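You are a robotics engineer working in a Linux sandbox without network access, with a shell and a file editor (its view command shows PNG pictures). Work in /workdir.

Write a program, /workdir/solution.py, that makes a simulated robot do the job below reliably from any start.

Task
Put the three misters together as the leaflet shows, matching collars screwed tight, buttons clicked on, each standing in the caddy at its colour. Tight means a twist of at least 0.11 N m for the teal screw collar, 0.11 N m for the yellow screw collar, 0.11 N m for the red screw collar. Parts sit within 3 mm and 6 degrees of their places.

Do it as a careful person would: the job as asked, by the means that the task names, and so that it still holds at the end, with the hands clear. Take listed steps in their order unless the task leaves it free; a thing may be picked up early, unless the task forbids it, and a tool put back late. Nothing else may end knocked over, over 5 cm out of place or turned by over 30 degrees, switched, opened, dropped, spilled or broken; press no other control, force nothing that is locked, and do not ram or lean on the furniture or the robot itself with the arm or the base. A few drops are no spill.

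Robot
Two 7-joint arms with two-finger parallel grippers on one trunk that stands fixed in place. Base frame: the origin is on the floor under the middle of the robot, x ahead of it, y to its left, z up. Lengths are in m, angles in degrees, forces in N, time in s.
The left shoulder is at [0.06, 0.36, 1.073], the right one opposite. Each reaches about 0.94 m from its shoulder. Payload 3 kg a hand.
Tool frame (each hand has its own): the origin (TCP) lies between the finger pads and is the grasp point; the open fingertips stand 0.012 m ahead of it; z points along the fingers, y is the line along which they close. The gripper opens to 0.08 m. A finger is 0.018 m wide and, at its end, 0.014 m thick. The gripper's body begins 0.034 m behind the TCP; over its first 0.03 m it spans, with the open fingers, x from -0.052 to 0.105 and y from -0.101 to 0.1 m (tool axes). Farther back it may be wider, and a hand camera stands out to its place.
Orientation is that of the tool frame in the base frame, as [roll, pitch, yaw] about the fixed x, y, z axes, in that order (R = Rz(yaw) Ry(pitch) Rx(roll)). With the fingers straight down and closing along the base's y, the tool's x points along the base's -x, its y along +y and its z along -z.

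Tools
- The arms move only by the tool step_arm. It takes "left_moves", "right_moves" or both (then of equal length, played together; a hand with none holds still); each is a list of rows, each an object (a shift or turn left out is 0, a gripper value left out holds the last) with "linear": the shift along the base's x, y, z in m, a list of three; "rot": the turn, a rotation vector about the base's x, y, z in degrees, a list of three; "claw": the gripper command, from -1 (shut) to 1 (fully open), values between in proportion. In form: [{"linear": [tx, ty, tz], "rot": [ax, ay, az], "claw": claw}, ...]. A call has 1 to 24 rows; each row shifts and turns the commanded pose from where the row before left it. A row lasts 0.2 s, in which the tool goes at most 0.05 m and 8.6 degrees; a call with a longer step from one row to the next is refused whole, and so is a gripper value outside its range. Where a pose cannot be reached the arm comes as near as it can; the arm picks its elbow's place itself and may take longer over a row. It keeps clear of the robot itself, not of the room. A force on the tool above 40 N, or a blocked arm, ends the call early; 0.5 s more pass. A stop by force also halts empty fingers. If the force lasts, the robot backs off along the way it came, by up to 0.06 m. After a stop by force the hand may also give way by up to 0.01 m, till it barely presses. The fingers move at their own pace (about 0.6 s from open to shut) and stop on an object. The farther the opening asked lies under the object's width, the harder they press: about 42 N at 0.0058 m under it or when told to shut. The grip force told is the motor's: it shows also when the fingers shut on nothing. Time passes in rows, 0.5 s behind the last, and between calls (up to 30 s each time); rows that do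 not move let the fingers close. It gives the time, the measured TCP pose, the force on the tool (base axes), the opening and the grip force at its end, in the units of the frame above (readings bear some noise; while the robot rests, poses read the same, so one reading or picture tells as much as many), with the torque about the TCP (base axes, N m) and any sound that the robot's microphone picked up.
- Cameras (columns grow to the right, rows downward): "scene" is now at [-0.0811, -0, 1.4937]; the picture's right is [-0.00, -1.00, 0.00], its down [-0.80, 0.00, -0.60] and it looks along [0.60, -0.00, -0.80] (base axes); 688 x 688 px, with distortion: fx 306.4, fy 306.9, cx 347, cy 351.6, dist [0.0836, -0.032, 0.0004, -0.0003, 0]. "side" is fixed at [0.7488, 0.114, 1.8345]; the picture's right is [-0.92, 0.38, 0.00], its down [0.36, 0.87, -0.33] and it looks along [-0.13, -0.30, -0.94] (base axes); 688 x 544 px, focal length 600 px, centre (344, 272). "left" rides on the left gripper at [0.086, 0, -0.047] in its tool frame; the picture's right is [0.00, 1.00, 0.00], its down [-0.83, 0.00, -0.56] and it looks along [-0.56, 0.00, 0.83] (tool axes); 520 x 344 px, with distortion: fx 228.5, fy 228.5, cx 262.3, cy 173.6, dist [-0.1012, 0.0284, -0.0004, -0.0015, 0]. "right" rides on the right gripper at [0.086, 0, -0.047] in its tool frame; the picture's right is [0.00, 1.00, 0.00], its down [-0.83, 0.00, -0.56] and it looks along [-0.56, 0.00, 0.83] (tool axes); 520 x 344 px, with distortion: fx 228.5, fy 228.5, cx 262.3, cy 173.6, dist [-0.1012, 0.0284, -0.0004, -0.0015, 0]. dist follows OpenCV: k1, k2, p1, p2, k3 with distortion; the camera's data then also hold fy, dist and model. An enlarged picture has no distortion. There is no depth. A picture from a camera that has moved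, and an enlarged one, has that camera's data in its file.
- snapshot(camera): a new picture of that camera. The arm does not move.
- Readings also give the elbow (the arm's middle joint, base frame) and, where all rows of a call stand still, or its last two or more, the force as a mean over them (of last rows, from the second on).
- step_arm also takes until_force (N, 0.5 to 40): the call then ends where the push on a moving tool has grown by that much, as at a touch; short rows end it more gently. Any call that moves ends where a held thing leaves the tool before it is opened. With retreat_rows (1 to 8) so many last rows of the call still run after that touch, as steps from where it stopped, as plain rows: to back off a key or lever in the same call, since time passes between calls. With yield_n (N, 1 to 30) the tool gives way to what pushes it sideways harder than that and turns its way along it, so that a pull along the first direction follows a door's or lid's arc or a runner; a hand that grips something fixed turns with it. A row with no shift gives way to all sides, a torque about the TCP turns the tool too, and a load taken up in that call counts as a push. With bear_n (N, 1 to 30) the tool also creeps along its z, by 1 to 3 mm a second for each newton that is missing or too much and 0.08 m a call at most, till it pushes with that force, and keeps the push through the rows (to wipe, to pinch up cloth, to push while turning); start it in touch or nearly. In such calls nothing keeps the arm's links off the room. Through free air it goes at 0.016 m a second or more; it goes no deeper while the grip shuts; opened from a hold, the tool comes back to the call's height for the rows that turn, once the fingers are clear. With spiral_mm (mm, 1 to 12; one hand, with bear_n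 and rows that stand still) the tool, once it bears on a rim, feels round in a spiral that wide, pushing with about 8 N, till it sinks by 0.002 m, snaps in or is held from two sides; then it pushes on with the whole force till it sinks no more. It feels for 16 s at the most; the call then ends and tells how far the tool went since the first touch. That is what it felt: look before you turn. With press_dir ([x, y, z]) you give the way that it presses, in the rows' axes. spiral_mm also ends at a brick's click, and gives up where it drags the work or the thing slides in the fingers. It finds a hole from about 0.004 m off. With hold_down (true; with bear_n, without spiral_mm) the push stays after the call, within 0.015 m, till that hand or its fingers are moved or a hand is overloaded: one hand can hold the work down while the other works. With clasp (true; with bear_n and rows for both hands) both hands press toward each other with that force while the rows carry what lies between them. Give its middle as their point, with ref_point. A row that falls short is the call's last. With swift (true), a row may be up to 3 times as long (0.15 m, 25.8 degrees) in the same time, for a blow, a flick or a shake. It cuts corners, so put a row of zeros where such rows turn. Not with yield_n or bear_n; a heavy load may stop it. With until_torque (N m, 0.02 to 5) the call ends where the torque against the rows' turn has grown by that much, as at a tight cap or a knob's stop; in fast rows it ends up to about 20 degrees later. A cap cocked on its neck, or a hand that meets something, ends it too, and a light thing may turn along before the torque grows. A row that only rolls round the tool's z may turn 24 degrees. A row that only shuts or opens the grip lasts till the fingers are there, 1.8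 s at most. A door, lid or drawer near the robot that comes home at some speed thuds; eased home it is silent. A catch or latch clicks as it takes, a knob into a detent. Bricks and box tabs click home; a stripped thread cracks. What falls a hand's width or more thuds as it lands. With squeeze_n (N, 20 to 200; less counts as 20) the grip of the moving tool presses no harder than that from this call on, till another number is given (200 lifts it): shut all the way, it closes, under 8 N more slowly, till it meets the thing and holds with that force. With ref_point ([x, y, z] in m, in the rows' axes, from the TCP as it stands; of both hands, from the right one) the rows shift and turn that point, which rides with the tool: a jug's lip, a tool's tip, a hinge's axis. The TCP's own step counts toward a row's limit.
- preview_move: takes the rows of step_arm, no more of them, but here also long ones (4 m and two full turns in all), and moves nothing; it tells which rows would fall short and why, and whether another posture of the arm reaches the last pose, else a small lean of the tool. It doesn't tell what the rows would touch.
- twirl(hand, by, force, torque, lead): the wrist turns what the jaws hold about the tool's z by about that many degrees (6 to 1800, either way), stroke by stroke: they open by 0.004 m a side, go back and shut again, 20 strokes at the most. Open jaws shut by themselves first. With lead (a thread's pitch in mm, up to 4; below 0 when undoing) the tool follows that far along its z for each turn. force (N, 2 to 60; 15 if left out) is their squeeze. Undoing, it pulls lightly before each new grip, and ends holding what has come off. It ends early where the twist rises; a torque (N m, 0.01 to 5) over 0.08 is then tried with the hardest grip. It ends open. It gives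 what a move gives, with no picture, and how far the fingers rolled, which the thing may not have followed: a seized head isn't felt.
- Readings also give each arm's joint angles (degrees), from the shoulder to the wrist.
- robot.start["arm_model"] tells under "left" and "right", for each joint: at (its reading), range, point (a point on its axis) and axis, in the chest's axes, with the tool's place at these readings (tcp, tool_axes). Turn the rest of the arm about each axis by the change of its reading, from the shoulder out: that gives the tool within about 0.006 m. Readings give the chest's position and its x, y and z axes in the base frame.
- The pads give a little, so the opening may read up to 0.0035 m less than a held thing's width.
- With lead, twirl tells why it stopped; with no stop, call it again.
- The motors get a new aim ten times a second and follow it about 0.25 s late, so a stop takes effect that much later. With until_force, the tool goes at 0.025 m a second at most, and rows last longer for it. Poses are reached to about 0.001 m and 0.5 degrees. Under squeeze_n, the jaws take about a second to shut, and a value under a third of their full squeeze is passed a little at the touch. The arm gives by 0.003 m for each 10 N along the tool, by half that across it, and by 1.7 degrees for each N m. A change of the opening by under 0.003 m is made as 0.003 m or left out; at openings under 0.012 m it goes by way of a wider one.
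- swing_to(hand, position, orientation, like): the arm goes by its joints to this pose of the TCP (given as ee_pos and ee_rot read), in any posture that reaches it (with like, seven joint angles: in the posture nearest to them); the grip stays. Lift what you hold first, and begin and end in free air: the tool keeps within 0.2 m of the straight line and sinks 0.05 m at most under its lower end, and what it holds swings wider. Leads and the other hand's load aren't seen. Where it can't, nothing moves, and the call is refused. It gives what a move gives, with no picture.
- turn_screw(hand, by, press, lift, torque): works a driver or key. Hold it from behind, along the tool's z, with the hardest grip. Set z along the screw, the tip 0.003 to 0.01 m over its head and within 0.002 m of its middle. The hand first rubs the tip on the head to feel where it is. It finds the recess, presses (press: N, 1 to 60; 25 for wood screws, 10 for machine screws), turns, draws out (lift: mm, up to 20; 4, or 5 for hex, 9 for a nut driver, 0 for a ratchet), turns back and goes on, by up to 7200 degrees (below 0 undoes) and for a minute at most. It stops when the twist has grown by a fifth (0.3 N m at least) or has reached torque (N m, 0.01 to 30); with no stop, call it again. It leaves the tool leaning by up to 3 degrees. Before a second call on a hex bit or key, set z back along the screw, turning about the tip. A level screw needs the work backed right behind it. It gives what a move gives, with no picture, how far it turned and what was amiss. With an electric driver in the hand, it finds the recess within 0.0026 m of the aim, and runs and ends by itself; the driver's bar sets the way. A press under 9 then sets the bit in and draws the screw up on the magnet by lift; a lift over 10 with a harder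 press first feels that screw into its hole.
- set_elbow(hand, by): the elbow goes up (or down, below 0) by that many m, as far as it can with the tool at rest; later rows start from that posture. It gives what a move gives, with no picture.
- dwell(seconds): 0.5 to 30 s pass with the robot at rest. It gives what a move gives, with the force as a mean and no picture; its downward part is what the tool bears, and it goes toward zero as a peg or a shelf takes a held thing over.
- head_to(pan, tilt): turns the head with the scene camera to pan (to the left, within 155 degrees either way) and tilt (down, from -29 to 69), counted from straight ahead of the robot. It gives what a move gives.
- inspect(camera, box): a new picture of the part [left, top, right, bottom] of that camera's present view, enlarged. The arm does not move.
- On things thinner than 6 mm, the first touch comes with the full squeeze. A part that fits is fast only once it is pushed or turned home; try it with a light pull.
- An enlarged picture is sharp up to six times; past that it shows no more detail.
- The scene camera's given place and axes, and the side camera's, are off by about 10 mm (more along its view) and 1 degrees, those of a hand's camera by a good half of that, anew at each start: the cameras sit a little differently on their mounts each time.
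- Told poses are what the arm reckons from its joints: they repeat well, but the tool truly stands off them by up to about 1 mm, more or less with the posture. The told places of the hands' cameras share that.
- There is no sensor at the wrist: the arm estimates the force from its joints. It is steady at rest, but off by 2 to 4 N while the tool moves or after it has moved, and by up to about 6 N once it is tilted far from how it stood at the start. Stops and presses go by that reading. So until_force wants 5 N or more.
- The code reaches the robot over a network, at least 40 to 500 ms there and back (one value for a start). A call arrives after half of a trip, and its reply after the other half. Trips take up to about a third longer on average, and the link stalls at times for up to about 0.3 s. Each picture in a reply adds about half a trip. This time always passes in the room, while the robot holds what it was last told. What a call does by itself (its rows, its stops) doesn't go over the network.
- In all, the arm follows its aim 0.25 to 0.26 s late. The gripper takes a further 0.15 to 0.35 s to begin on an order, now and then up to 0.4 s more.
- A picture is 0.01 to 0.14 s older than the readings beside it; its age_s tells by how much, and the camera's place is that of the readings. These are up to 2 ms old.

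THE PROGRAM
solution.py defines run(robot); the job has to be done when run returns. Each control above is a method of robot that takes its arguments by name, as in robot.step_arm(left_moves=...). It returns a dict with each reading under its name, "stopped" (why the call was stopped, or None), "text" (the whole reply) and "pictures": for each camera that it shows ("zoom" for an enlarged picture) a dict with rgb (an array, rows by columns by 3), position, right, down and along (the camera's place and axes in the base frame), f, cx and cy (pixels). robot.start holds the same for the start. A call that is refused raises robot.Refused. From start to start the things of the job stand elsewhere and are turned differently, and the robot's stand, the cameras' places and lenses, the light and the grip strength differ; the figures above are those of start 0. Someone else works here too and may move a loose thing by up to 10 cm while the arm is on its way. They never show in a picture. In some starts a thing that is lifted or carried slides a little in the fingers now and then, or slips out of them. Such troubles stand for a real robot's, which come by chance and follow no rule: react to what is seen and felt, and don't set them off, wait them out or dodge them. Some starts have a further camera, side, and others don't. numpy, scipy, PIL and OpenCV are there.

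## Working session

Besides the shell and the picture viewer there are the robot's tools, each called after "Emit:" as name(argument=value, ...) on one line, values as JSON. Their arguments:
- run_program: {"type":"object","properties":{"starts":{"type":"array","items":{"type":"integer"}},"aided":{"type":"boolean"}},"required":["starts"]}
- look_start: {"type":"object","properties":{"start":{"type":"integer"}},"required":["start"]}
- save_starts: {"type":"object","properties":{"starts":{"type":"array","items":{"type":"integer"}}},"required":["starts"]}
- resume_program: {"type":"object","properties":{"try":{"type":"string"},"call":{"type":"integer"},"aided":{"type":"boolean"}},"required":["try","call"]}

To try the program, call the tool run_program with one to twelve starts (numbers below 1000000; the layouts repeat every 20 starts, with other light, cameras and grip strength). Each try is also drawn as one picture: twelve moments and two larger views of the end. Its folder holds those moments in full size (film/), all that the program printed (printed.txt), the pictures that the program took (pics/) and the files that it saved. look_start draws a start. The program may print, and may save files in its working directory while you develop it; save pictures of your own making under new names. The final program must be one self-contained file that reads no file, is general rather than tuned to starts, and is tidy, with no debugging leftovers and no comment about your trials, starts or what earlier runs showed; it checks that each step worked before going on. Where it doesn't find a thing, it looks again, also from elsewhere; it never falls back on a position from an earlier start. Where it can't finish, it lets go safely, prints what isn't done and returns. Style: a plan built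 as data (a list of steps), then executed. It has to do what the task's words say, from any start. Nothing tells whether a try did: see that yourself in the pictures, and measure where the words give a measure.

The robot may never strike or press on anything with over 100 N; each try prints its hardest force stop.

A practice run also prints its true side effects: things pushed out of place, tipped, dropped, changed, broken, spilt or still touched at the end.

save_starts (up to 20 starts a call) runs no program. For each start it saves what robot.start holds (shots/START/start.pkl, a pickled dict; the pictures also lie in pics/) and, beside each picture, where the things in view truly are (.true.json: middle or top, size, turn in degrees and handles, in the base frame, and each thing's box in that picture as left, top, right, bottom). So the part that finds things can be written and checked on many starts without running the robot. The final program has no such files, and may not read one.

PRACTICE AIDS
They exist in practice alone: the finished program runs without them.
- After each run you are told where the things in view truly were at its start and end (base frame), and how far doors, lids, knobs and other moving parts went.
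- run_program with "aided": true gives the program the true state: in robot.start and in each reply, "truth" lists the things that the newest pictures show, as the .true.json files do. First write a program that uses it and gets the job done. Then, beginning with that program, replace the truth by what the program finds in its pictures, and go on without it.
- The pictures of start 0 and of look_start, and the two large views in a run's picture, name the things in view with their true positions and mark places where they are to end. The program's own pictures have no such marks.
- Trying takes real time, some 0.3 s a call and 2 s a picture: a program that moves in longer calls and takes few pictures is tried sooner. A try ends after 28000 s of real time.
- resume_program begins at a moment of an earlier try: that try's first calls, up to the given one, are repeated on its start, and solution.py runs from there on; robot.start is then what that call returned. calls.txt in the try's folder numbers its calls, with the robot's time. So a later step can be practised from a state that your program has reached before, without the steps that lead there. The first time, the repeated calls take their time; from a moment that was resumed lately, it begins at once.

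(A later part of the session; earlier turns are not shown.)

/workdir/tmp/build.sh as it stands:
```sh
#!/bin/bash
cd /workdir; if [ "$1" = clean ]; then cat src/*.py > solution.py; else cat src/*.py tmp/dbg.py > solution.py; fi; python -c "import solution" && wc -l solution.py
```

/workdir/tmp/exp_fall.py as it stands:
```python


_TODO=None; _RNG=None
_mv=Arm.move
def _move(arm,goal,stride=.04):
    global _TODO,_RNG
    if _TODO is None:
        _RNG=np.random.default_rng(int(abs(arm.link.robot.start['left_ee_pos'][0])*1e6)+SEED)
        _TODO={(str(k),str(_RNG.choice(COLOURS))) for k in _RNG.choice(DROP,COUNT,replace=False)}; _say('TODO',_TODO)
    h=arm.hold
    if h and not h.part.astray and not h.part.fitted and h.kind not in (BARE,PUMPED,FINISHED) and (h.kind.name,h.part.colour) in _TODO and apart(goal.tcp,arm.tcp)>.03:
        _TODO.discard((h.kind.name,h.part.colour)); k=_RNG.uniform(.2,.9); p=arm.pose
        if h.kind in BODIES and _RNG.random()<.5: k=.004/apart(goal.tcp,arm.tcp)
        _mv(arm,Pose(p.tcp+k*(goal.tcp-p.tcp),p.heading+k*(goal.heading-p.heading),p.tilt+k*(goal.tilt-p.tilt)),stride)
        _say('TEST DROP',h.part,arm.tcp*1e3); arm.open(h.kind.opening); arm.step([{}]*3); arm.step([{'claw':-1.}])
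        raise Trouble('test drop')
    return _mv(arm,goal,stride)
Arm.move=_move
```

Emit:
run_program(starts=[1012,1013,1014,1015,1016,1017,1018,1019,1020,1021,1022,1023])

```text
start 1012: the program ran to its end; ended at 1171 s after 889 calls; force stops 0; side effects: none; picture: runs/038_start1012/film.png
truly, at the start (base frame, m): wooden caddy middle [0.527, -0.078, 0.816], turned -59.0 degrees; teal mister bottle middle [0.493, -0.219, 0.849], turned -37.0 degrees; spray pump middle [0.385, -0.004, 0.867], turned -45.0 degrees; yellow mister bottle middle [0.67, -0.177, 0.849], turned 38.0 degrees; spray pump middle [0.417, 0.028, 0.867], turned -45.0 degrees; red mister bottle middle [0.541, -0.284, 0.849], turned -176.0 degrees; spray pump middle [0.449, 0.06, 0.867], turned -45.0 degrees; teal screw collar middle [0.649, -0.245, 0.808], turned -118.0 degrees; spray button middle [0.422, -0.203, 0.807], turned -65.0 degrees; yellow screw collar middle [0.629, -0.343, 0.808], turned 45.0 degrees; spray button middle [0.462, -0.154, 0.807], turned 42.0 degrees; red screw collar middle [0.711, -0.228, 0.808], turned 38.0 degrees; spray button middle [0.465, -0.261, 0.807], turned 106.0 degrees; pail's wire loop middle [0.574, 0.21, 0.898], turned to -0.0 degrees (shut 0.0, open 85.0); wide wash brush middle [0.602, 0.325, 0.901], turned -55.0 degrees; nozzle cap middle [0.836, 0.359, 1.005], turned 135.0 degrees
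truly, at the end (base frame, m): wooden caddy middle [0.528, -0.077, 0.816], turned -59.0 degrees; teal mister bottle middle [0.501, -0.017, 0.857], turned -102.0 degrees; spray pump middle [0.501, -0.017, 0.874], turned -131.0 degrees; yellow mister bottle middle [0.535, -0.073, 0.857], turned -33.0 degrees; spray pump middle [0.535, -0.074, 0.874], turned -147.0 degrees; red mister bottle middle [0.569, -0.13, 0.857], turned 113.0 degrees; spray pump middle [0.568, -0.13, 0.874], turned -150.0 degrees; teal screw collar middle [0.501, -0.017, 0.903], turned 38.0 degrees; spray button middle [0.535, -0.074, 0.931], turned -57.0 degrees; yellow screw collar middle [0.535, -0.073, 0.903], turned -179.0 degrees; spray button middle [0.568, -0.13, 0.931], turned 70.0 degrees; red screw collar middle [0.569, -0.13, 0.903], turned 70.0 degrees; spray button middle [0.501, -0.017, 0.931], turned 130.0 degrees
truly, parts that move: pail's wire loop turns from 0 (shut) to 85 (open) degrees: -0 at the start, -0 to -0 on the way, -0 at the end

start 1013: the program ran to its end; ended at 1456 s after 964 calls; force stops 0; side effects: none; picture: runs/038_start1013/film.png
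truly, at the start (base frame, m): wooden caddy middle [0.541, 0.008, 0.816], turned -62.0 degrees; teal mister bottle middle [0.622, -0.126, 0.849], turned -1.0 degrees; spray pump middle [0.421, 0.103, 0.867], turned -45.0 degrees; yellow mister bottle middle [0.708, -0.07, 0.849], turned -41.0 degrees; spray pump middle [0.453, 0.134, 0.867], turned -45.0 degrees; red mister bottle middle [0.687, -0.312, 0.849], turned 78.0 degrees; spray pump middle [0.484, 0.166, 0.867], turned -45.0 degrees; teal screw collar middle [0.74, -0.122, 0.808], turned -21.0 degrees; spray button middle [0.373, 0.011, 0.807], turned -48.0 degrees; yellow screw collar middle [0.602, -0.213, 0.808], turned -21.0 degrees; spray button middle [0.458, -0.049, 0.807], turned -161.0 degrees; red screw collar middle [0.717, -0.186, 0.808], turned -51.0 degrees; spray button middle [0.522, -0.146, 0.807], turned 99.0 degrees; drying stand middle [0.453, 0.134, 0.85], turned 45.0 degrees; pail's wire loop middle [0.61, 0.316, 0.898], turned to -0.0 degrees (shut 0.0, open 85.0); wide wash brush middle [0.637, 0.431, 0.901], turned -55.0 degrees
truly, at the end (base frame, m): wooden caddy middle [0.541, 0.008, 0.816], turned -62.0 degrees; teal mister bottle middle [0.518, 0.068, 0.857], turned -76.0 degrees; spray pump middle [0.518, 0.068, 0.874], turned -139.0 degrees; yellow mister bottle middle [0.548, 0.01, 0.857], turned -124.0 degrees; spray pump middle [0.548, 0.011, 0.874], turned -153.0 degrees; red mister bottle middle [0.578, -0.046, 0.857], turned -34.0 degrees; spray pump middle [0.578, -0.046, 0.874], turned 156.0 degrees; teal screw collar middle [0.518, 0.068, 0.903], turned 147.0 degrees; spray button middle [0.578, -0.046, 0.931], turned -67.0 degrees; yellow screw collar middle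 [0.548, 0.01, 0.903], turned 66.0 degrees; spray button middle [0.548, 0.011, 0.931], turned -91.0 degrees; red screw collar middle [0.578, -0.046, 0.903], turned 54.0 degrees; spray button middle [0.518, 0.068, 0.931], turned 117.0 degrees
truly, parts that move: pail's wire loop turns from 0 (shut) to 85 (open) degrees: -0 at the start, -0 to -0 on the way, -0 at the end

start 1014: the program ran to its end; ended at 1102 s after 833 calls; force stops 0; side effects: none; picture: runs/038_start1014/film.png
truly, at the start (base frame, m): wooden caddy middle [0.678, 0.104, 0.816], turned 71.0 degrees; teal mister bottle middle [0.502, 0.077, 0.849], turned -51.0 degrees; spray pump middle [0.435, 0.192, 0.867], turned -62.0 degrees; yellow mister bottle middle [0.766, 0.025, 0.849], turned 124.0 degrees; spray pump middle [0.475, 0.212, 0.867], turned -62.0 degrees; red mister bottle middle [0.548, -0.039, 0.849], turned 85.0 degrees; spray pump middle [0.515, 0.233, 0.867], turned -62.0 degrees; teal screw collar middle [0.838, -0.022, 0.808], turned -93.0 degrees; spray button middle [0.483, 0.019, 0.807], turned -132.0 degrees; yellow screw collar middle [0.605, -0.069, 0.808], turned 139.0 degrees; spray button middle [0.547, 0.135, 0.807], turned -23.0 degrees; red screw collar middle [0.664, -0.092, 0.808], turned -60.0 degrees; spray button middle [0.729, -0.067, 0.807], turned -163.0 degrees; drying stand middle [0.475, 0.212, 0.85], turned 28.0 degrees; pail's wire loop middle [0.645, 0.422, 0.898], turned to -0.0 degrees (shut 0.0, open 85.0); wide wash brush middle [0.672, 0.538, 0.901], turned -55.0 degrees
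truly, at the end (base frame, m): wooden caddy middle [0.678, 0.104, 0.816], turned 71.0 degrees; teal mister bottle middle [0.649, 0.046, 0.857], turned -136.0 degrees; spray pump middle [0.649, 0.046, 0.874], turned -159.0 degrees; yellow mister bottle middle [0.669, 0.107, 0.857], turned 29.0 degrees; spray pump middle [0.67, 0.107, 0.874], turned -154.0 degrees; red mister bottle middle [0.69, 0.168, 0.857], turned 22.0 degrees; spray pump middle [0.69, 0.168, 0.874], turned -152.0 degrees; teal screw collar middle [0.649, 0.046, 0.903], turned 97.0 degrees; spray button middle [0.649, 0.046, 0.931], turned -121.0 degrees; yellow screw collar middle [0.669, 0.107, 0.903], turned -163.0 degrees; spray button middle [0.69, 0.168, 0.931], turned 135.0 degrees; red screw collar middle [0.69, 0.168, 0.903], turned -17.0 degrees; spray button middle [0.67, 0.107, 0.931], turned 157.0 degrees; pail's wire loop middle [0.645, 0.422, 0.898], turned to -0.0 degrees (shut 0.0, open 85.0)
truly, parts that move: pail's wire loop turns from 0 (shut) to 85 (open) degrees: -0 at the start, -0 to -0 on the way, -0 at the end

start 1015: the program ran to its end; ended at 1490 s after 1100 calls; force stops 0; side effects: none; picture: runs/038_start1015/film.png
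truly, at the start (base frame, m): wooden caddy middle [0.685, 0.011, 0.816], turned -40.0 degrees; teal mister bottle middle [0.631, -0.104, 0.849], turned -94.0 degrees; spray pump middle [0.517, 0.097, 0.867], turned -31.0 degrees; yellow mister bottle middle [0.537, 0.006, 0.849], turned 142.0 degrees; spray pump middle [0.54, 0.135, 0.867], turned -31.0 degrees; red mister bottle middle [0.433, 0.039, 0.849], turned 114.0 degrees; spray pump middle [0.564, 0.174, 0.867], turned -31.0 degrees; teal screw collar middle [0.82, -0.089, 0.808], turned -40.0 degrees; spray button middle [0.486, -0.015, 0.807], turned 68.0 degrees; yellow screw collar middle [0.654, -0.206, 0.808], turned 50.0 degrees; spray button middle [0.553, -0.053, 0.807], turned 110.0 degrees; red screw collar middle [0.771, -0.244, 0.808], turned -57.0 degrees; spray button middle [0.673, -0.146, 0.807], turned -177.0 degrees; drying stand middle [0.54, 0.135, 0.85], turned 59.0 degrees; pail's wire loop middle [0.68, 0.316, 0.898], turned to -0.0 degrees (shut 0.0, open 85.0); wide wash brush middle [0.708, 0.431, 0.901], turned -55.0 degrees
truly, at the end (base frame, m): wooden caddy middle [0.685, 0.011, 0.816], turned -41.0 degrees; teal mister bottle middle [0.64, 0.059, 0.857], turned 126.0 degrees; spray pump middle [0.641, 0.059, 0.874], turned -134.0 degrees; yellow mister bottle middle [0.691, 0.017, 0.857], turned 25.0 degrees; spray pump middle [0.691, 0.017, 0.874], turned -130.0 degrees; red mister bottle middle [0.74, -0.026, 0.857], turned 13.0 degrees; spray pump middle [0.74, -0.025, 0.874], turned -134.0 degrees; teal screw collar middle [0.64, 0.059, 0.903], turned -85.0 degrees; spray button middle [0.74, -0.025, 0.931], turned -82.0 degrees; yellow screw collar middle [0.691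, 0.017, 0.903], turned 121.0 degrees; spray button middle [0.641, 0.059, 0.931], turned 158.0 degrees; red screw collar middle [0.74, -0.026, 0.903], turned 175.0 degrees; spray button middle [0.691, 0.017, 0.931], turned -166.0 degrees
truly, parts that move: pail's wire loop turns from 0 (shut) to 85 (open) degrees: -0 at the start, -0 to -0 on the way, -0 at the end

start 1016: the program ran to its end; ended at 1252 s after 822 calls; force stops 0; side effects: none; picture: runs/038_start1016/film.png
truly, at the start (base frame, m): wooden caddy middle [0.531, -0.078, 0.816], turned -44.0 degrees; teal mister bottle middle [0.483, -0.213, 0.849], turned 63.0 degrees; spray pump middle [0.383, -0.013, 0.867], turned -43.0 degrees; yellow mister bottle middle [0.655, -0.162, 0.849], turned -98.0 degrees; spray pump middle [0.413, 0.02, 0.867], turned -43.0 degrees; red mister bottle middle [0.521, -0.266, 0.849], turned 144.0 degrees; spray pump middle [0.444, 0.053, 0.867], turned -43.0 degrees; teal screw collar middle [0.727, -0.211, 0.808], turned -30.0 degrees; spray button middle [0.366, -0.128, 0.807], turned -145.0 degrees; yellow screw collar middle [0.62, -0.267, 0.808], turned -76.0 degrees; spray button middle [0.49, -0.145, 0.807], turned 143.0 degrees; red screw collar middle [0.708, -0.301, 0.808], turned -42.0 degrees; spray button middle [0.59, -0.223, 0.807], turned -8.0 degrees; pail's wire loop middle [0.574, 0.21, 0.898], turned to -0.0 degrees (shut 0.0, open 85.0); wide wash brush middle [0.602, 0.325, 0.901], turned -55.0 degrees; black flat brush middle [0.62, 0.339, 0.902], turned -48.0 degrees
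truly, at the end (base frame, m): wooden caddy middle [0.531, -0.078, 0.816], turned -44.0 degrees; teal mister bottle middle [0.49, -0.027, 0.857], turned -8.0 degrees; spray pump middle [0.49, -0.028, 0.874], turned -136.0 degrees; yellow mister bottle middle [0.537, -0.072, 0.857], turned -164.0 degrees; spray pump middle [0.538, -0.072, 0.874], turned -137.0 degrees; red mister bottle middle [0.584, -0.118, 0.857], turned 74.0 degrees; spray pump middle [0.584, -0.118, 0.874], turned -149.0 degrees; teal screw collar middle [0.49, -0.027, 0.903], turned 140.0 degrees; spray button middle [0.538, -0.072, 0.931], turned 168.0 degrees; yellow screw collar middle [0.537, -0.072, 0.903], turned -31.0 degrees; spray button middle [0.584, -0.118, 0.931], turned 150.0 degrees; red screw collar middle [0.584, -0.118, 0.903], turned 134.0 degrees; spray button middle [0.49, -0.028, 0.931], turned 15.0 degrees
truly, parts that move: pail's wire loop turns from 0 (shut) to 85 (open) degrees: -0 at the start, -0 to -0 on the way, -0 at the end

start 1017: the program ran to its end; ended at 1281 s after 897 calls; force stops 0; side effects: none; picture: runs/038_start1017/film.png
truly, at the start (base frame, m): wooden caddy middle [0.615, -0.007, 0.816], turned -34.0 degrees; teal mister bottle middle [0.53, -0.119, 0.849], turned -55.0 degrees; spray pump middle [0.451, 0.046, 0.867], turned -45.0 degrees; yellow mister bottle middle [0.763, -0.117, 0.849], turned 4.0 degrees; spray pump middle [0.483, 0.078, 0.867], turned -45.0 degrees; red mister bottle middle [0.675, -0.32, 0.849], turned -86.0 degrees; spray pump middle [0.515, 0.11, 0.867], turned -45.0 degrees; teal screw collar middle [0.808, -0.182, 0.808], turned -39.0 degrees; spray button middle [0.496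, -0.023, 0.807], turned -30.0 degrees; yellow screw collar middle [0.77, -0.229, 0.808], turned 134.0 degrees; spray button middle [0.586, -0.172, 0.807], turned 88.0 degrees; red screw collar middle [0.678, -0.194, 0.808], turned -86.0 degrees; spray button middle [0.607, -0.132, 0.807], turned 16.0 degrees; drying stand middle [0.483, 0.078, 0.85], turned 45.0 degrees; pail's wire loop middle [0.645, 0.281, 0.898], turned to -0.0 degrees (shut 0.0, open 85.0); wide wash brush middle [0.672, 0.396, 0.901], turned -55.0 degrees
truly, at the end (base frame, m): wooden caddy middle [0.615, -0.007, 0.816], turned -34.0 degrees; teal mister bottle middle [0.567, 0.036, 0.857], turned -110.0 degrees; spray pump middle [0.567, 0.037, 0.874], turned -121.0 degrees; yellow mister bottle middle [0.619, 0.0, 0.857], turned -59.0 degrees; spray pump middle [0.62, 0.001, 0.874], turned -139.0 degrees; red mister bottle middle [0.674, -0.037, 0.857], turned -140.0 degrees; spray pump middle [0.674, -0.037, 0.874], turned -144.0 degrees; teal screw collar middle [0.567, 0.036, 0.903], turned 158.0 degrees; spray button middle [0.674, -0.037, 0.931], turned -40.0 degrees; yellow screw collar middle [0.619, 0.0, 0.903], turned 123.0 degrees; spray button middle [0.567, 0.037, 0.931], turned 107.0 degrees; red screw collar middle [0.674, -0.037, 0.903], turned -10.0 degrees; spray button middle [0.62, 0.001, 0.931], turned 27.0 degrees
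truly, parts that move: pail's wire loop turns from 0 (shut) to 85 (open) degrees: -0 at the start, -0 to -0 on the way, -0 at the end

start 1018: the program ran to its end; ended at 1098 s after 830 calls; force stops 0; side effects: none; picture: runs/038_start1018/film.png
truly, at the start (base frame, m): wooden caddy middle [0.55, 0.02, 0.816], turned -44.0 degrees; teal mister bottle middle [0.604, -0.249, 0.849], turned -129.0 degrees; spray pump middle [0.421, 0.103, 0.867], turned -45.0 degrees; yellow mister bottle middle [0.731, -0.072, 0.849], turned 58.0 degrees; spray pump middle [0.453, 0.134, 0.867], turned -45.0 degrees; red mister bottle middle [0.66, 0.025, 0.849], turned -35.0 degrees; spray pump middle [0.484, 0.166, 0.867], turned -45.0 degrees; teal screw collar middle [0.786, -0.109, 0.808], turned 0.0 degrees; spray button middle [0.396, -0.046, 0.807], turned 126.0 degrees; yellow screw collar middle [0.705, -0.143, 0.808], turned 134.0 degrees; spray button middle [0.68, -0.039, 0.807], turned -169.0 degrees; red screw collar middle [0.679, -0.2, 0.808], turned 61.0 degrees; spray button middle [0.447, -0.084, 0.807], turned 31.0 degrees; pail's wire loop middle [0.61, 0.316, 0.898], turned to -0.0 degrees (shut 0.0, open 85.0); drying stand middle [0.453, 0.134, 0.85], turned 45.0 degrees; wide wash brush middle [0.637, 0.431, 0.901], turned -55.0 degrees
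truly, at the end (base frame, m): wooden caddy middle [0.55, 0.019, 0.816], turned -44.0 degrees; teal mister bottle middle [0.509, 0.07, 0.857], turned -164.0 degrees; spray pump middle [0.51, 0.069, 0.874], turned -121.0 degrees; yellow mister bottle middle [0.555, 0.025, 0.857], turned -8.0 degrees; spray pump middle [0.555, 0.025, 0.874], turned -140.0 degrees; red mister bottle middle [0.602, -0.02, 0.857], turned -109.0 degrees; spray pump middle [0.602, -0.02, 0.874], turned -138.0 degrees; teal screw collar middle [0.509, 0.07, 0.903], turned -136.0 degrees; spray button middle [0.555, 0.025, 0.931], turned 121.0 degrees; yellow screw collar middle [0.555, 0.025, 0.903], turned -55.0 degrees; spray button middle [0.602, -0.02, 0.931], turned 146.0 degrees; red screw collar middle [0.602, -0.02, 0.903], turned -148.0 degrees; spray button middle [0.51, 0.069, 0.931], turned 39.0 degrees
truly, parts that move: pail's wire loop turns from 0 (shut) to 85 (open) degrees: -0 at the start, -0 to -0 on the way, -0 at the end

start 1019: the program ran to its end; ended at 1302 s after 851 calls; force stops 0; side effects: none; picture: runs/038_start1019/film.png
truly, at the start (base frame, m): wooden caddy middle [0.62, 0.081, 0.816], turned -56.0 degrees; teal mister bottle middle [0.713, -0.086, 0.849], turned 120.0 degrees; spray pump middle [0.457, 0.136, 0.867], turned -44.0 degrees; yellow mister bottle middle [0.766, -0.032, 0.849], turned -10.0 degrees; spray pump middle [0.488, 0.168, 0.867], turned -44.0 degrees; red mister bottle middle [0.637, -0.112, 0.849], turned -60.0 degrees; spray pump middle [0.519, 0.201, 0.867], turned -44.0 degrees; teal screw collar middle [0.813, -0.104, 0.808], turned -163.0 degrees; spray button middle [0.45, 0.034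, 0.807], turned -153.0 degrees; yellow screw collar middle [0.676, -0.187, 0.808], turned 15.0 degrees; spray button middle [0.582, 0.001, 0.807], turned 80.0 degrees; red screw collar middle [0.751, -0.166, 0.808], turned -120.0 degrees; spray button middle [0.56, -0.077, 0.807], turned -57.0 degrees; drying stand middle [0.488, 0.168, 0.85], turned 46.0 degrees; pail's wire loop middle [0.645, 0.352, 0.898], turned to -0.0 degrees (shut 0.0, open 85.0); wide wash brush middle [0.672, 0.467, 0.901], turned -55.0 degrees
truly, at the end (base frame, m): wooden caddy middle [0.62, 0.081, 0.816], turned -56.0 degrees; teal mister bottle middle [0.589, 0.14, 0.857], turned 53.0 degrees; spray pump middle [0.59, 0.14, 0.874], turned -105.0 degrees; yellow mister bottle middle [0.628, 0.085, 0.857], turned -84.0 degrees; spray pump middle [0.627, 0.085, 0.874], turned -137.0 degrees; red mister bottle middle [0.663, 0.031, 0.857], turned -126.0 degrees; spray pump middle [0.662, 0.031, 0.874], turned -138.0 degrees; teal screw collar middle [0.589, 0.14, 0.903], turned -16.0 degrees; spray button middle [0.662, 0.031, 0.931], turned 154.0 degrees; yellow screw collar middle [0.628, 0.085, 0.903], turned 129.0 degrees; spray button middle [0.627, 0.085, 0.931], turned 105.0 degrees; red screw collar middle [0.663, 0.031, 0.903], turned 62.0 degrees; spray button middle [0.59, 0.14, 0.931], turned -43.0 degrees
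truly, parts that move: pail's wire loop turns from 0 (shut) to 85 (open) degrees: -0 at the start, -0 to -0 on the way, -0 at the end

start 1020: the program ran to its end; ended at 1281 s after 813 calls; force stops 0; side effects: none; picture: runs/038_start1020/film.png
truly, at the start (base frame, m): wooden caddy middle [0.599, 0.058, 0.816], turned -54.0 degrees; teal mister bottle middle [0.613, -0.099, 0.849], turned 159.0 degrees; spray pump middle [0.456, 0.138, 0.867], turned -45.0 degrees; yellow mister bottle middle [0.708, -0.079, 0.849], turned 116.0 degrees; spray pump middle [0.488, 0.17, 0.867], turned -45.0 degrees; red mister bottle middle [0.639, -0.196, 0.849], turned 98.0 degrees; spray pump middle [0.52, 0.202, 0.867], turned -45.0 degrees; teal screw collar middle [0.762, -0.031, 0.808], turned -20.0 degrees; spray button middle [0.521, -0.072, 0.807], turned -177.0 degrees; yellow screw collar middle [0.728, -0.299, 0.808], turned -101.0 degrees; spray button middle [0.444, 0.037, 0.807], turned 100.0 degrees; red screw collar middle [0.81, -0.081, 0.808], turned -57.0 degrees; spray button middle [0.582, -0.047, 0.807], turned -78.0 degrees; pail's wire loop middle [0.645, 0.352, 0.898], turned to -0.0 degrees (shut 0.0, open 85.0); drying stand middle [0.488, 0.17, 0.85], turned 45.0 degrees; wide wash brush middle [0.672, 0.467, 0.901], turned -55.0 degrees
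truly, at the end (base frame, m): wooden caddy middle [0.598, 0.058, 0.816], turned -54.0 degrees; teal mister bottle middle [0.566, 0.115, 0.857], turned 91.0 degrees; spray pump middle [0.566, 0.115, 0.874], turned -134.0 degrees; yellow mister bottle middle [0.605, 0.062, 0.857], turned 108.0 degrees; spray pump middle [0.604, 0.062, 0.874], turned -136.0 degrees; red mister bottle middle [0.644, 0.009, 0.857], turned 28.0 degrees; spray pump middle [0.644, 0.009, 0.874], turned -149.0 degrees; teal screw collar middle [0.566, 0.115, 0.903], turned -25.0 degrees; spray button middle [0.566, 0.115, 0.931], turned -166.0 degrees; yellow screw collar middle [0.605, 0.062, 0.903], turned 2.0 degrees; spray button middle [0.604, 0.062, 0.931], turned 62.0 degrees; red screw collar middle [0.644, 0.009, 0.903], turned 124.0 degrees; spray button middle [0.644, 0.009, 0.931], turned -77.0 degrees
truly, parts that move: pail's wire loop turns from 0 (shut) to 85 (open) degrees: -0 at the start, -0 to -0 on the way, -0 at the end

start 1021: the program ran to its end; ended at 1146 s after 817 calls; force stops 0; side effects: none; picture: runs/038_start1021/film.png
truly, at the start (base frame, m): wooden caddy middle [0.61, 0.115, 0.816], turned -45.0 degrees; teal mister bottle middle [0.657, -0.151, 0.849], turned 169.0 degrees; spray pump middle [0.456, 0.209, 0.867], turned -45.0 degrees; yellow mister bottle middle [0.757, 0.024, 0.849], turned -70.0 degrees; spray pump middle [0.488, 0.24, 0.867], turned -45.0 degrees; red mister bottle middle [0.609, -0.037, 0.849], turned -164.0 degrees; spray pump middle [0.52, 0.272, 0.867], turned -45.0 degrees; teal screw collar middle [0.803, -0.013, 0.808], turned 33.0 degrees; spray button middle [0.508, 0.114, 0.807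], turned 77.0 degrees; yellow screw collar middle [0.716, -0.112, 0.808], turned 87.0 degrees; spray button middle [0.589, 0.036, 0.807], turned 109.0 degrees; red screw collar middle [0.682, -0.013, 0.808], turned 157.0 degrees; spray button middle [0.498, -0.027, 0.807], turned -91.0 degrees; pail's wire loop middle [0.645, 0.422, 0.898], turned to -0.0 degrees (shut 0.0, open 85.0); drying stand middle [0.488, 0.24, 0.85], turned 45.0 degrees; wide wash brush middle [0.672, 0.538, 0.901], turned -55.0 degrees
truly, at the end (base frame, m): wooden caddy middle [0.61, 0.114, 0.816], turned -45.0 degrees; teal mister bottle middle [0.57, 0.166, 0.857], turned 110.0 degrees; spray pump middle [0.57, 0.167, 0.874], turned -143.0 degrees; yellow mister bottle middle [0.616, 0.12, 0.857], turned -150.0 degrees; spray pump middle [0.616, 0.12, 0.874], turned -146.0 degrees; red mister bottle middle [0.662, 0.075, 0.857], turned 124.0 degrees; spray pump middle [0.663, 0.075, 0.874], turned -138.0 degrees; teal screw collar middle [0.57, 0.166, 0.903], turned 69.0 degrees; spray button middle [0.663, 0.075, 0.931], turned -60.0 degrees; yellow screw collar middle [0.616, 0.12, 0.903], turned 116.0 degrees; spray button middle [0.616, 0.12, 0.931], turned -24.0 degrees; red screw collar middle [0.662, 0.075, 0.903], turned -180.0 degrees; spray button middle [0.57, 0.167, 0.931], turned -70.0 degrees; pail's wire loop middle [0.645, 0.422, 0.898], turned to -0.0 degrees (shut 0.0, open 85.0)
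truly, parts that move: pail's wire loop turns from 0 (shut) to 85 (open) degrees: -0 at the start, -0 to -0 on the way, -0 at the end

start 1022: the program ran to its end; ended at 1480 s after 846 calls; force stops 0; side effects: none; picture: runs/038_start1022/film.png
truly, at the start (base frame, m): wooden caddy middle [0.612, -0.029, 0.816], turned -39.0 degrees; teal mister bottle middle [0.68, -0.184, 0.849], turned -49.0 degrees; spray pump middle [0.45, 0.035, 0.867], turned -41.0 degrees; yellow mister bottle middle [0.76, -0.088, 0.849], turned -61.0 degrees; spray pump middle [0.479, 0.069, 0.867], turned -41.0 degrees; red mister bottle middle [0.491, -0.093, 0.849], turned -147.0 degrees; spray pump middle [0.509, 0.103, 0.867], turned -41.0 degrees; teal screw collar middle [0.794, -0.157, 0.808], turned -122.0 degrees; spray button middle [0.41, -0.054, 0.807], turned 20.0 degrees; yellow screw collar middle [0.707, -0.242, 0.808], turned -104.0 degrees; spray button middle [0.581, -0.137, 0.807], turned -22.0 degrees; red screw collar middle [0.756, -0.209, 0.808], turned -34.0 degrees; spray button middle [0.459, -0.041, 0.807], turned -19.0 degrees; pail's wire loop middle [0.645, 0.281, 0.898], turned to -0.0 degrees (shut 0.0, open 85.0); wide wash brush middle [0.672, 0.396, 0.901], turned -55.0 degrees; black flat brush middle [0.691, 0.41, 0.902], turned -48.0 degrees
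truly, at the end (base frame, m): wooden caddy middle [0.613, -0.029, 0.816], turned -39.0 degrees; teal mister bottle middle [0.569, 0.019, 0.857], turned -140.0 degrees; spray pump middle [0.569, 0.019, 0.874], turned -128.0 degrees; yellow mister bottle middle [0.619, -0.022, 0.857], turned -131.0 degrees; spray pump middle [0.619, -0.023, 0.874], turned -148.0 degrees; red mister bottle middle [0.669, -0.064, 0.857], turned 123.0 degrees; spray pump middle [0.669, -0.064, 0.874], turned -145.0 degrees; teal screw collar middle [0.569, 0.019, 0.903], turned -124.0 degrees; spray button middle [0.619, -0.023, 0.931], turned 0.0 degrees; yellow screw collar middle [0.619, -0.022, 0.903], turned 61.0 degrees; spray button middle [0.569, 0.019, 0.931], turned -9.0 degrees; red screw collar middle [0.669, -0.064, 0.903], turned 145.0 degrees; spray button middle [0.669, -0.064, 0.931], turned -10.0 degrees
truly, parts that move: pail's wire loop turns from 0 (shut) to 85 (open) degrees: -0 at the start, -0 to -0 on the way, -0 at the end

start 1023: the program ran to its end; ended at 1134 s after 844 calls; force stops 0; side effects: none; picture: runs/038_start1023/film.png
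truly, at the start (base frame, m): wooden caddy middle [0.577, -0.032, 0.816], turned -51.0 degrees; teal mister bottle middle [0.637, -0.192, 0.849], turned 129.0 degrees; spray pump middle [0.421, 0.032, 0.867], turned -45.0 degrees; yellow mister bottle middle [0.558, -0.173, 0.849], turned -20.0 degrees; spray pump middle [0.453, 0.064, 0.867], turned -45.0 degrees; red mister bottle middle [0.577, -0.259, 0.849], turned -168.0 degrees; spray pump middle [0.484, 0.095, 0.867], turned -45.0 degrees; teal screw collar middle [0.715, -0.15, 0.808], turned -141.0 degrees; spray button middle [0.523, -0.093, 0.807], turned -7.0 degrees; yellow screw collar middle [0.685, -0.267, 0.808], turned 152.0 degrees; spray button middle [0.457, -0.023, 0.807], turned -28.0 degrees; red screw collar middle [0.75, -0.211, 0.808], turned -92.0 degrees; spray button middle [0.438, -0.134, 0.807], turned 125.0 degrees; pail's wire loop middle [0.61, 0.246, 0.898], turned to -0.0 degrees (shut 0.0, open 85.0); drying stand middle [0.453, 0.064, 0.85], turned 45.0 degrees; wide wash brush middle [0.637, 0.361, 0.901], turned -55.0 degrees
truly, at the end (base frame, m): wooden caddy middle [0.576, -0.032, 0.816], turned -51.0 degrees; teal mister bottle middle [0.542, 0.023, 0.857], turned 75.0 degrees; spray pump middle [0.542, 0.023, 0.874], turned -132.0 degrees; yellow mister bottle middle [0.583, -0.026, 0.857], turned -83.0 degrees; spray pump middle [0.584, -0.027, 0.874], turned -130.0 degrees; red mister bottle middle [0.624, -0.077, 0.857], turned 127.0 degrees; spray pump middle [0.624, -0.077, 0.874], turned -147.0 degrees; teal screw collar middle [0.542, 0.023, 0.903], turned -87.0 degrees; spray button middle [0.584, -0.027, 0.931], turned -78.0 degrees; yellow screw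 collar middle [0.583, -0.026, 0.903], turned -57.0 degrees; spray button middle [0.624, -0.077, 0.931], turned 169.0 degrees; red screw collar middle [0.624, -0.077, 0.903], turned 87.0 degrees; spray button middle [0.542, 0.023, 0.931], turned 132.0 degrees
truly, parts that move: pail's wire loop turns from 0 (shut) to 85 (open) degrees: -0 at the start, -0 to -0 on the way, -0 at the end
```

```bash
cd /workdir; for s in $(seq 1012 1023); do echo "== $s"; grep -E "^[a-zA-Z]|LOST|STOP|CLEARED|SWING|thud|crack" runs/038_start$s/log.txt | cut -c1-170; grep twist runs/038_start$s/log.txt | grep -v "==" | cut -c1-120; done
```

```text
== 1012
  778.5 STOP step_arm stopped in row 10 (right hand): the held thing left the tool; the commanded pose is now the measured one
  778.5 HEARD thud
start the red collar on its thread: the right arm was stopped: stopped in row 10 (right hand): the held thing left the tool; the commanded pose is now the measured one
  778.5 LOST the red mister's collar [ 639.5 -178.2  935.9] [0.0, 79.6]
  831.5 LOST the red mister's collar [ 639.5 -178.2  935.9] [80.0, 79.6]
All three misters are put together and stand in the caddy.
  540.6   twist [14 -1 47 43]   hand -20
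  729.7   twist [12 34 47]   hand -15
 1029.5   twist [32 20]   hand -10
== 1013
 1127.5 LOST the yellow mister's button [457.5 -50.  800. ] [26.7, 79.9]
click a button onto the yellow mister: the yellow mister's button is not where it was seen
 1189.7 LOST the yellow mister's button [457.5 -50.  800. ] [79.5, 79.9]
 1250.2 LOST the yellow mister's button [472.8 -99.  852.4] [79.5, 14.2]
 1320.6 LOST the yellow mister's button [472.8 -99.  852.4] [79.5, 79.9]
All three misters are put together and stand in the caddy.
  611.1   twist [24 38]   hand -10
  830.6   twist [20 24]   hand -10
 1028.9   twist [27 32]   hand -10
== 1014
All three misters are put together and stand in the caddy.
  576.5   twist [31 31]   hand -10
  754.2   twist [38 29]   hand -10
  942.8   twist [ 9 20 46]   hand -15
== 1015
  116.4 STOP step_arm stopped in row 5 (left hand): the held thing left the tool; the commanded pose is now the measured one
stand the teal bottle in the caddy: the left arm was stopped: stopped in row 5 (left hand): the held thing left the tool; the commanded pose is now the measured one
  116.4 LOST the teal mister's bottle [636.9  -3.  949.4] [80.1, 0.0]
  175.3 LOST the teal mister's bottle [636.9  -3.  949.4] [80.1, 80.1]
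  231.9 LOST the teal mister's bottle [616.8 -66.3 840. ] [80.1, 38.4]
  292.2 LOST the teal mister's bottle [616.8 -66.3 840. ] [80.1, 79.6]
  366.2 LOST the teal mister's bottle [ 580.3 -139.7  899.3] [38.4, 79.6]
  424.2 LOST the teal mister's bottle [ 580.3 -139.7  899.3] [79.6, 79.6]
All three misters are put together and stand in the caddy.
  901.9   twist [20 32]   hand -10
 1070.2   twist [14 20 36]   hand -15
 1310.9   twist [10 18 52 56]   hand -20
== 1016
All three misters are put together and stand in the caddy.
  634.9   twist [28 44]   hand -10
  854.9   twist [30  8 22]   hand -15
 1076.9   twist [20 24]   hand -10
== 1017
  643.1 STOP step_arm stopped in row 11 (right hand): the held thing left the tool; the commanded pose is now the measured one
  643.1 HEARD thud
start the yellow collar on its thread: the right arm was stopped: stopped in row 11 (right hand): the held thing left the tool; the commanded pose is now the measured one
  643.1 LOST the yellow mister's collar [556.2 -91.  937. ] [0.0, 79.5]
  708.7 LOST the yellow mister's collar [556.2 -91.  937. ] [79.9, 79.5]
All three misters are put together and stand in the caddy.
  584.8   twist [ 5 -1 20 50]   hand -20
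  932.2   twist [20 15 17 53]   hand -20
 1126.8   twist [38 22]   hand -10
== 1018
All three misters are put together and stand in the caddy.
  564.9   twist [17  4 25 49]   hand -20
  758.7   twist [20 -1 39]   hand -15
  961.5   twist [ 4  8 28 28]   hand -21
== 1019
All three misters are put together and stand in the caddy.
  660.6   twist [23 16 12  8 -2 34]   hand -30
  883.8   twist [10  2 29 34]   hand -20
 1136.7   twist [ 6 26 34]   hand -15
== 1020
All three misters are put together and stand in the caddy.
  654.6   twist [21 24]   hand -10
  874.7   twist [27 28]   hand -10
 1101.1   twist [31 49]   hand -10
== 1021
 1146.1   SWING left [-138   63  142  132  -33  102   14] [ -5 -44 -13 134  -9  88 -15]
All three misters are put together and stand in the caddy.
  572.3   twist [30 41]   hand -10
  783.6   twist [24 30]   hand -10
  962.5   twist [26 26]   hand -10
== 1022
click a button onto the red mister: the right hand shut to 0.0 mm
All three misters are put together and stand in the caddy.
  696.8   twist [27 32]   hand -10
  935.4   twist [25 12 31]   hand -15
 1184.4   twist [20 17 34]   hand -15
== 1023
  138.4   CLEARED for the red mister's button
  421.1   SWING right [ 22 -52 -30 133 -23  94   0] [ -5 -44 -13 134  -9  88 -14]
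All three misters are put together and stand in the caddy.
  604.4   twist [20 20]   hand -10
  790.2   twist [22  8 27]   hand -15
  984.4   twist [-3 22 25]   hand -15
```

```bash
cd /workdir; ls tmp | head -150 | tr '\n' ' '; echo; ls runs | tr '\n' ' ' | cut -c1-3000; echo; sed -n '/click a button onto the yellow/,$p' runs/038_start1013/log.txt | grep -v elbow | cut -c1-200 | head -70
```

```text
a.png b.png bench0.pkl bench1.pkl bench10.pkl bench11.pkl bench12.pkl bench13.pkl bench14.pkl bench15.pkl bench16.pkl bench17.pkl bench18.pkl bench19.pkl bench2.pkl bench3.pkl bench4.pkl bench5.pkl bench6.pkl bench7.pkl bench8.pkl bench9.pkl brief.sh build.sh c1.py cal.py calib.pkl clean_035.py dbg.py dim.py dr.py e1.py e2.py e3.py e3a.txt e3b.txt e4.py e5.py e6.py e7.py ed.py exp_drop.py exp_fall.py fing.png fit40.pkl fit45.pkl fk.py fk2.py fk3.py g3.py g4.py h1.py h2.py h3.py h4.py hand.png head.py holds.pkl hunt40.pkl hunt45.pkl lay.png lay.py m1.py m1.txt m2.py m2.txt m2_a.txt m2_b.txt m2_c.txt m2a.txt m2b.txt m3.py m4.py m4a.txt m4b.txt mock.py mock2.py mock_0.txt mock_10.txt mock_15.txt mock_5.txt mock_after.txt mock_before.txt mont.py off.py off2.py p1.py p2.py p3.py p4.py p5.py p6.py p7.py pail.py plot.py prof.py scene0.png scene1.png scene2.png scene3.png scene4.png showlog.py sl.py sol_026.py src_020 src_026 src_030 src_034 src_037 t1.py t10.py t11.py t12.py t2.py t3.py t3b.py t4.py t5.py t6.py t7.py t8.py t9.py te.py x0.npy 
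002_start0 003_start0 004_start0 005_start0 005_start8 006_start0 007_start0 008_start0 009_start0 010_start0 011_start0 012_start0 013_start0 014_start0 015_start0 016_start0 016_start1 016_start2 016_start3 016_start4 016_start5 016_start6 016_start7 016_start8 016_start9 017_start10 017_start11 017_start12 017_start13 017_start14 017_start15 017_start16 017_start17 017_start18 017_start19 018_start1 018_start12 018_start18 018_start8 019_start0 019_start1 019_start2 020_start20 020_start21 020_start23 020_start24 020_start26 020_start28 020_start31 020_start33 020_start34 020_start35 020_start36 020_start39 021_start24 022_start24 023_start24 024_start24 025_start40 025_start41 025_start42 025_start45 025_start47 025_start49 026_start50 026_start51 026_start52 026_start53 027_start51 028_start51 029_start51 030_start61 030_start62 030_start63 030_start65 030_start67 030_start68 030_start69 030_start70 030_start72 030_start76 030_start77 030_start78 034_start209 034_start235 034_start236 034_start241 034_start244 034_start62 035_start1000 035_start1001 035_start1002 035_start1003 035_start1004 035_start1005 035_start1006 035_start1007 035_start1008 035_start1009 035_start1010 035_start1011 036_start1003 036_start1006 036_start1010 037_start1006 038_start1012 038_start1013 038_start1014 038_start1015 038_start1016 038_start1017 038_start1018 038_start1019 038_start1020 038_start1021 038_start1022 038_start1023 

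 1123.1 == click a button onto the yellow mister
 1123.1 pick the yellow mister's button right 52 0
 1127.5   #91 BUTTON 0.28 [464.6 -40.5 800. ] shift [7.1 9.5 0. ] 
 1127.5      paint 0.00
 1127.5 LOST the yellow mister's button [457.5 -50.  800. ] [26.7, 79.9]
click a button onto the yellow mister: the yellow mister's button is not where it was seen
 1127.5   joints right [ 41  13  -3 136   0  29 -15] [457.2 -50.2 860.3] h 53 t -0
 1127.5   joints left [-11 -43  -9 135  -6  87 -18] [ 349.9  499.3 1219.5] h -0 t 0
 1189.7 read caddy [547.8  11.1 297.6] stand (array([0.5, 0.1, 0.8]), 45.0) leaflet (array([ 851.1, -420.8,  800. ]), np.float64(-45.0)) bare 1079
         the yellow mister's button None 
         the red mister's button [372.5  12.5 800. ] 
 1189.7 LOST the yellow mister's button [457.5 -50.  800. ] [79.5, 79.9]
 1220.7   #105-109 fallen 0.73 guess [451.3  40.6 807.1] mid [450.5  40.9 807.2] lean 2 bearing -17 None
 1220.7   rescue right 17.4 open 27 at 18 grip [447.9  36.6 818.1] h 241 t -40 lean 0 end (array([475., -95., 800.]), 'h 188 t -40')
 1220.7   rescue left 17.4 open 27 at 23 grip [447.5  36.8 822.9] h -124 t -40 lean 0 end (array([475., -95., 800.]), 'h -113 t -40')
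 1220.7   rescue right 17.9 open 27 at 20 grip [447.9  36.6 819.6] h 241 t -40 lean 0 end (array([475., -95., 800.]), 'h 168 t -40')
 1220.7   rescue left 17.3 open 27 at 23 grip [447.5  36.8 822.9] h -124 t -40 lean 0 end (array([475., -95., 800.]), 'h -113 t -40')
 1246.7   grip left 14.2 [ -5.   -0.  -22.8] F 31
 1250.2 LOST the yellow mister's button [472.8 -99.  852.4] [79.5, 14.2]
 1320.6 read caddy [547.8  11.1 297.6] stand (array([0.5, 0.1, 0.8]), 45.0) leaflet (array([ 851.1, -420.8,  800. ]), np.float64(-45.0)) bare 1078
         the yellow mister's button None 
         the red mister's button [372.5  12.5 800. ] 
 1320.6 LOST the yellow mister's button [472.8 -99.  852.4] [79.5, 79.9]
 1365.2   #123-130 fallen 0.94 guess [475.6 -94.2 807.5] mid [475.4 -94.6 807.8] lean 0 bearing -49 None
 1365.2 pick the yellow mister's button right 27 0
 1380.5   #131 BUTTON 0.94 [475.  -94.8 800.1] shift [-0.3 -0.2 -0. ] 
 1380.5      paint 0.98
 1390.1   grip right 15.2 [  0.8  -0.  -14. ] F 31
 1396.7   #132 hold button 0.96 [  0.8  -0.  -14. ] d [ 0.6 -0.1 -0.5] dtilt 0.4 z 951.4 
 1398.2   #133 CAPPED 0.76 [548.   10.3 895. ] shift [-0.5 -0.4  0. ] 
 1405.8 HEARD snap
 1407.1   lower True h 92 [ 0.6  0.4 -1.5] [0.5 1.1 2.4]
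 1411.1 == click a button onto the red mister
 1411.1 pick the red mister's button right 95 0
 1417.2   #134 BUTTON 0.98 [373.5  10.8 800. ] shift [ 1.  -1.7 -0. ] 
 1417.2      paint 0.97
 1422.5   grip right 14.9 [  0.1   0.  -15.2] F 31
 1432.1   #135 hold button 0.96 [  0.1   0.  -15.2] d [ 0.4 -0.1 -0.3] dtilt 0.5 z 951.3 
 1433.7   #136 CAPPED 0.73 [577.8 -46.9 895. ] shift [ 0.2 -0.2  0. ] 
 1446.2 HEARD snap
 1447.8   lower True h 76 [ 0.1  0.  -1.3] [ 0.1 -0.6  0.8]
 1452.0 == leave no mister outside the caddy
All three misters are put together and stand in the caddy.
 1455.5 end
```

```bash
cd /workdir; sed -n '/== click a button onto the red/,$p' runs/038_start1022/log.txt | grep -v elbow | cut -c1-200 | head -40; grep -h "twist \[" runs/*/log.txt | grep rel | cut -c1-100 | head -120
```

```text
 1317.1 == click a button onto the red mister
 1317.1 pick the red mister's button right 53 20
 1323.5   #92 BUTTON 0.98 [458.9 -40.6 800. ] shift [ 1.4 -0.6 -0. ] 
 1323.5      paint 0.81
click a button onto the red mister: the right hand shut to 0.0 mm
 1337.9   joints right [ 24  22  18 143  30  -4 -44] [459.3 -40.1 816.5] h 53 t 20
 1337.9   joints left [-10 -43 -10 134  -7  88 -18] [ 350.6  499.9 1220. ] h -0 t -0
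 1414.0 read caddy [618.3 -21.8 320.7] stand (array([0.5, 0.1, 0.8]), 48.0) leaflet (array([ 864.6, -486.8,  800. ]), np.float64(-43.0)) bare 1010
         the red mister's button [522.5 -42.5 800. ] 
 1414.0 pick the red mister's button right 79 20
 1434.4   #106 BUTTON 0.94 [523.  -41.6 799.9] shift [ 0.5  0.9 -0.1] 
 1434.4      paint 0.96
 1444.2   grip right 14.9 [ -0.1   0.  -17.7] F 37
 1451.3   #107 hold button 0.88 [ -0.1   0.  -17.7] d [ 0.  -0.2 -0. ] dtilt 0.8 z 951.6 
 1453.7   #108 CAPPED 0.89 [669.3 -63.1 895.1] shift [0.1 0.1 0.1] 
 1467.5 HEARD snap
 1469.3   lower True h 90 [ 0.1 -0.1 -0.8] [-1.   1.3 -0.4]
 1474.2 == leave no mister outside the caddy
All three misters are put together and stand in the caddy.
 1479.7 end
 1064.8   twist [17 33 17  4 43] rel 135 rel 129 hand -25
 1377.8   twist [26 43] rel -115 rel -120 hand -10
 1883.2   twist [13 44 39] rel -102 rel -110 hand -15
 1335.6   twist [18 36 44] rel -42 rel -48 hand -15
 1527.8   twist [12 14 26 58] rel 66 rel 55 hand -20
  652.8   twist [24 44] rel -28 rel -36 hand -10
  867.3   twist [30 41] rel -88 rel -96 hand -10
 1050.9   twist [28 32] rel 61 rel 56 hand -10
  869.8   twist [32 48] rel -169 rel -174 hand -10
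 1073.2   twist [16  6 26 42] rel 28 rel 21 hand -20
 1281.0   twist [24 26] rel -53 rel -58 hand -10
  691.4   twist [ 8 31 42] rel 69 rel 62 hand -15
  941.8   twist [27 15 20] rel -47 rel -53 hand -15
 1198.2   twist [30  3 11 42] rel 153 rel 144 hand -20
  728.1   twist [24 38] rel 99 rel 92 hand -11
  972.5   twist [19 11 28] rel 7 rel 3 hand -15
 1194.8   twist [24 42] rel 118 rel 110 hand -10
  643.0   twist [24  6 36] rel -41 rel -45 hand -15
 1014.5   twist [26 38] rel 59 rel 51 hand -10
 1375.1   twist [23 26] rel -34 rel -41 hand -10
  555.6   twist [24 40] rel -17 rel -25 hand -10
  749.9   twist [25 25] rel -53 rel -59 hand -10
  979.0   twist [29 28] rel -168 rel -173 hand -10
  644.8   twist [ 3  8 38 38] rel 66 rel 60 hand -20
  849.4   twist [ 2 23 32] rel 165 rel 162 hand -15
 1079.2   twist [ 2 16 28 26] rel 139 rel 134 hand -20
  605.2   twist [19  9 30] rel 148 rel 142 hand -15
  826.6   twist [16  6 36 51] rel -154 rel -161 hand -20
 1041.8   twist [21 16 30] rel 95 rel 90 hand -15
  562.1   twist [24  5 18  4 32] rel 156 rel 149 hand -25
  762.8   twist [13 14 32 38] rel 136 rel 130 hand -20
  997.6   twist [14 12  1 51 52] rel 63 rel 55 hand -25
  598.0   twist [36 36] rel -58 rel -66 hand -10
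 1206.6   twist [ 9 28 29] rel -93 rel -98 hand -15
 1385.8   twist [21 11 31] rel 139 rel 135 hand -15
  582.0   twist [37 45] rel 34 rel 28 hand -10
  774.9   twist [15 42 40] rel -43 rel -51 hand -15
  950.4   twist [28 32] rel -1 rel -7 hand -10
 1089.5   twist [22 32] rel -1 rel -8 hand -10
 1304.4   twist [14 10 36 41] rel -37 rel -44 hand -20
 1527.6   twist [14  8 16 52 17 67] rel -159 rel -168 hand -30
 1156.4   twist [12 20 52] rel -42 rel -48 hand -15
 1363.0   twist [-1 24 40] rel 59 rel 54 hand -15
 1619.9   twist [15  0 24 28] rel 102 rel 94 hand -20
 1152.3   twist [27 19] rel 156 rel 149 hand -10
 1359.6   twist [13 13 20 50] rel 84 rel 78 hand -20
 1553.9   twist [38 15 12  4 31] rel 64 rel 57 hand -25
  611.6   twist [34 51] rel -28 rel -37 hand -10
 1078.6   twist [38 42] rel -70 rel -77 hand -10
 1690.1   twist [13 50 30] rel -157 rel -164 hand -15
  571.0   twist [11  8 28 40] rel 40 rel 33 hand -20
  871.3   twist [22 40] rel 116 rel 109 hand -10
 1110.1   twist [20 23] rel -41 rel -45 hand -10
  580.4   twist [31 38] rel 102 rel 96 hand -10
  770.8   twist [33 31] rel -177 rel 176 hand -10
 1674.8   twist [20 29] rel -4 rel -11 hand -10
  873.7   twist [18 12 34 56] rel -149 rel -156 hand -20
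 1103.3   twist [28 20] rel 28 rel 24 hand -10
 1337.1   twist [34 37] rel -54 rel -60 hand -10
  994.6   twist [22 43] rel -94 rel -101 hand -10
 1215.7   twist [18 41 50] rel -23 rel -32 hand -15
  722.3   twist [17 44 54] rel -113 rel -123 hand -15
 1447.6   twist [34 36] rel -77 rel -83 hand -10
 1687.2   twist [22 36] rel 150 rel 142 hand -10
```

```bash
cd /workdir; cp -r src tmp/src_038; tmp/build.sh clean; cp solution.py tmp/clean_038.py; (cat src/*.py tmp/dbg.py; echo "SEED=0; ATTEMPTS=3; COUNT=2; DROP=('pump','collar','button','body','bottle')"; cat tmp/exp_fall.py) > solution.py; python -c "import solution"
```

```text
2281 solution.py
```

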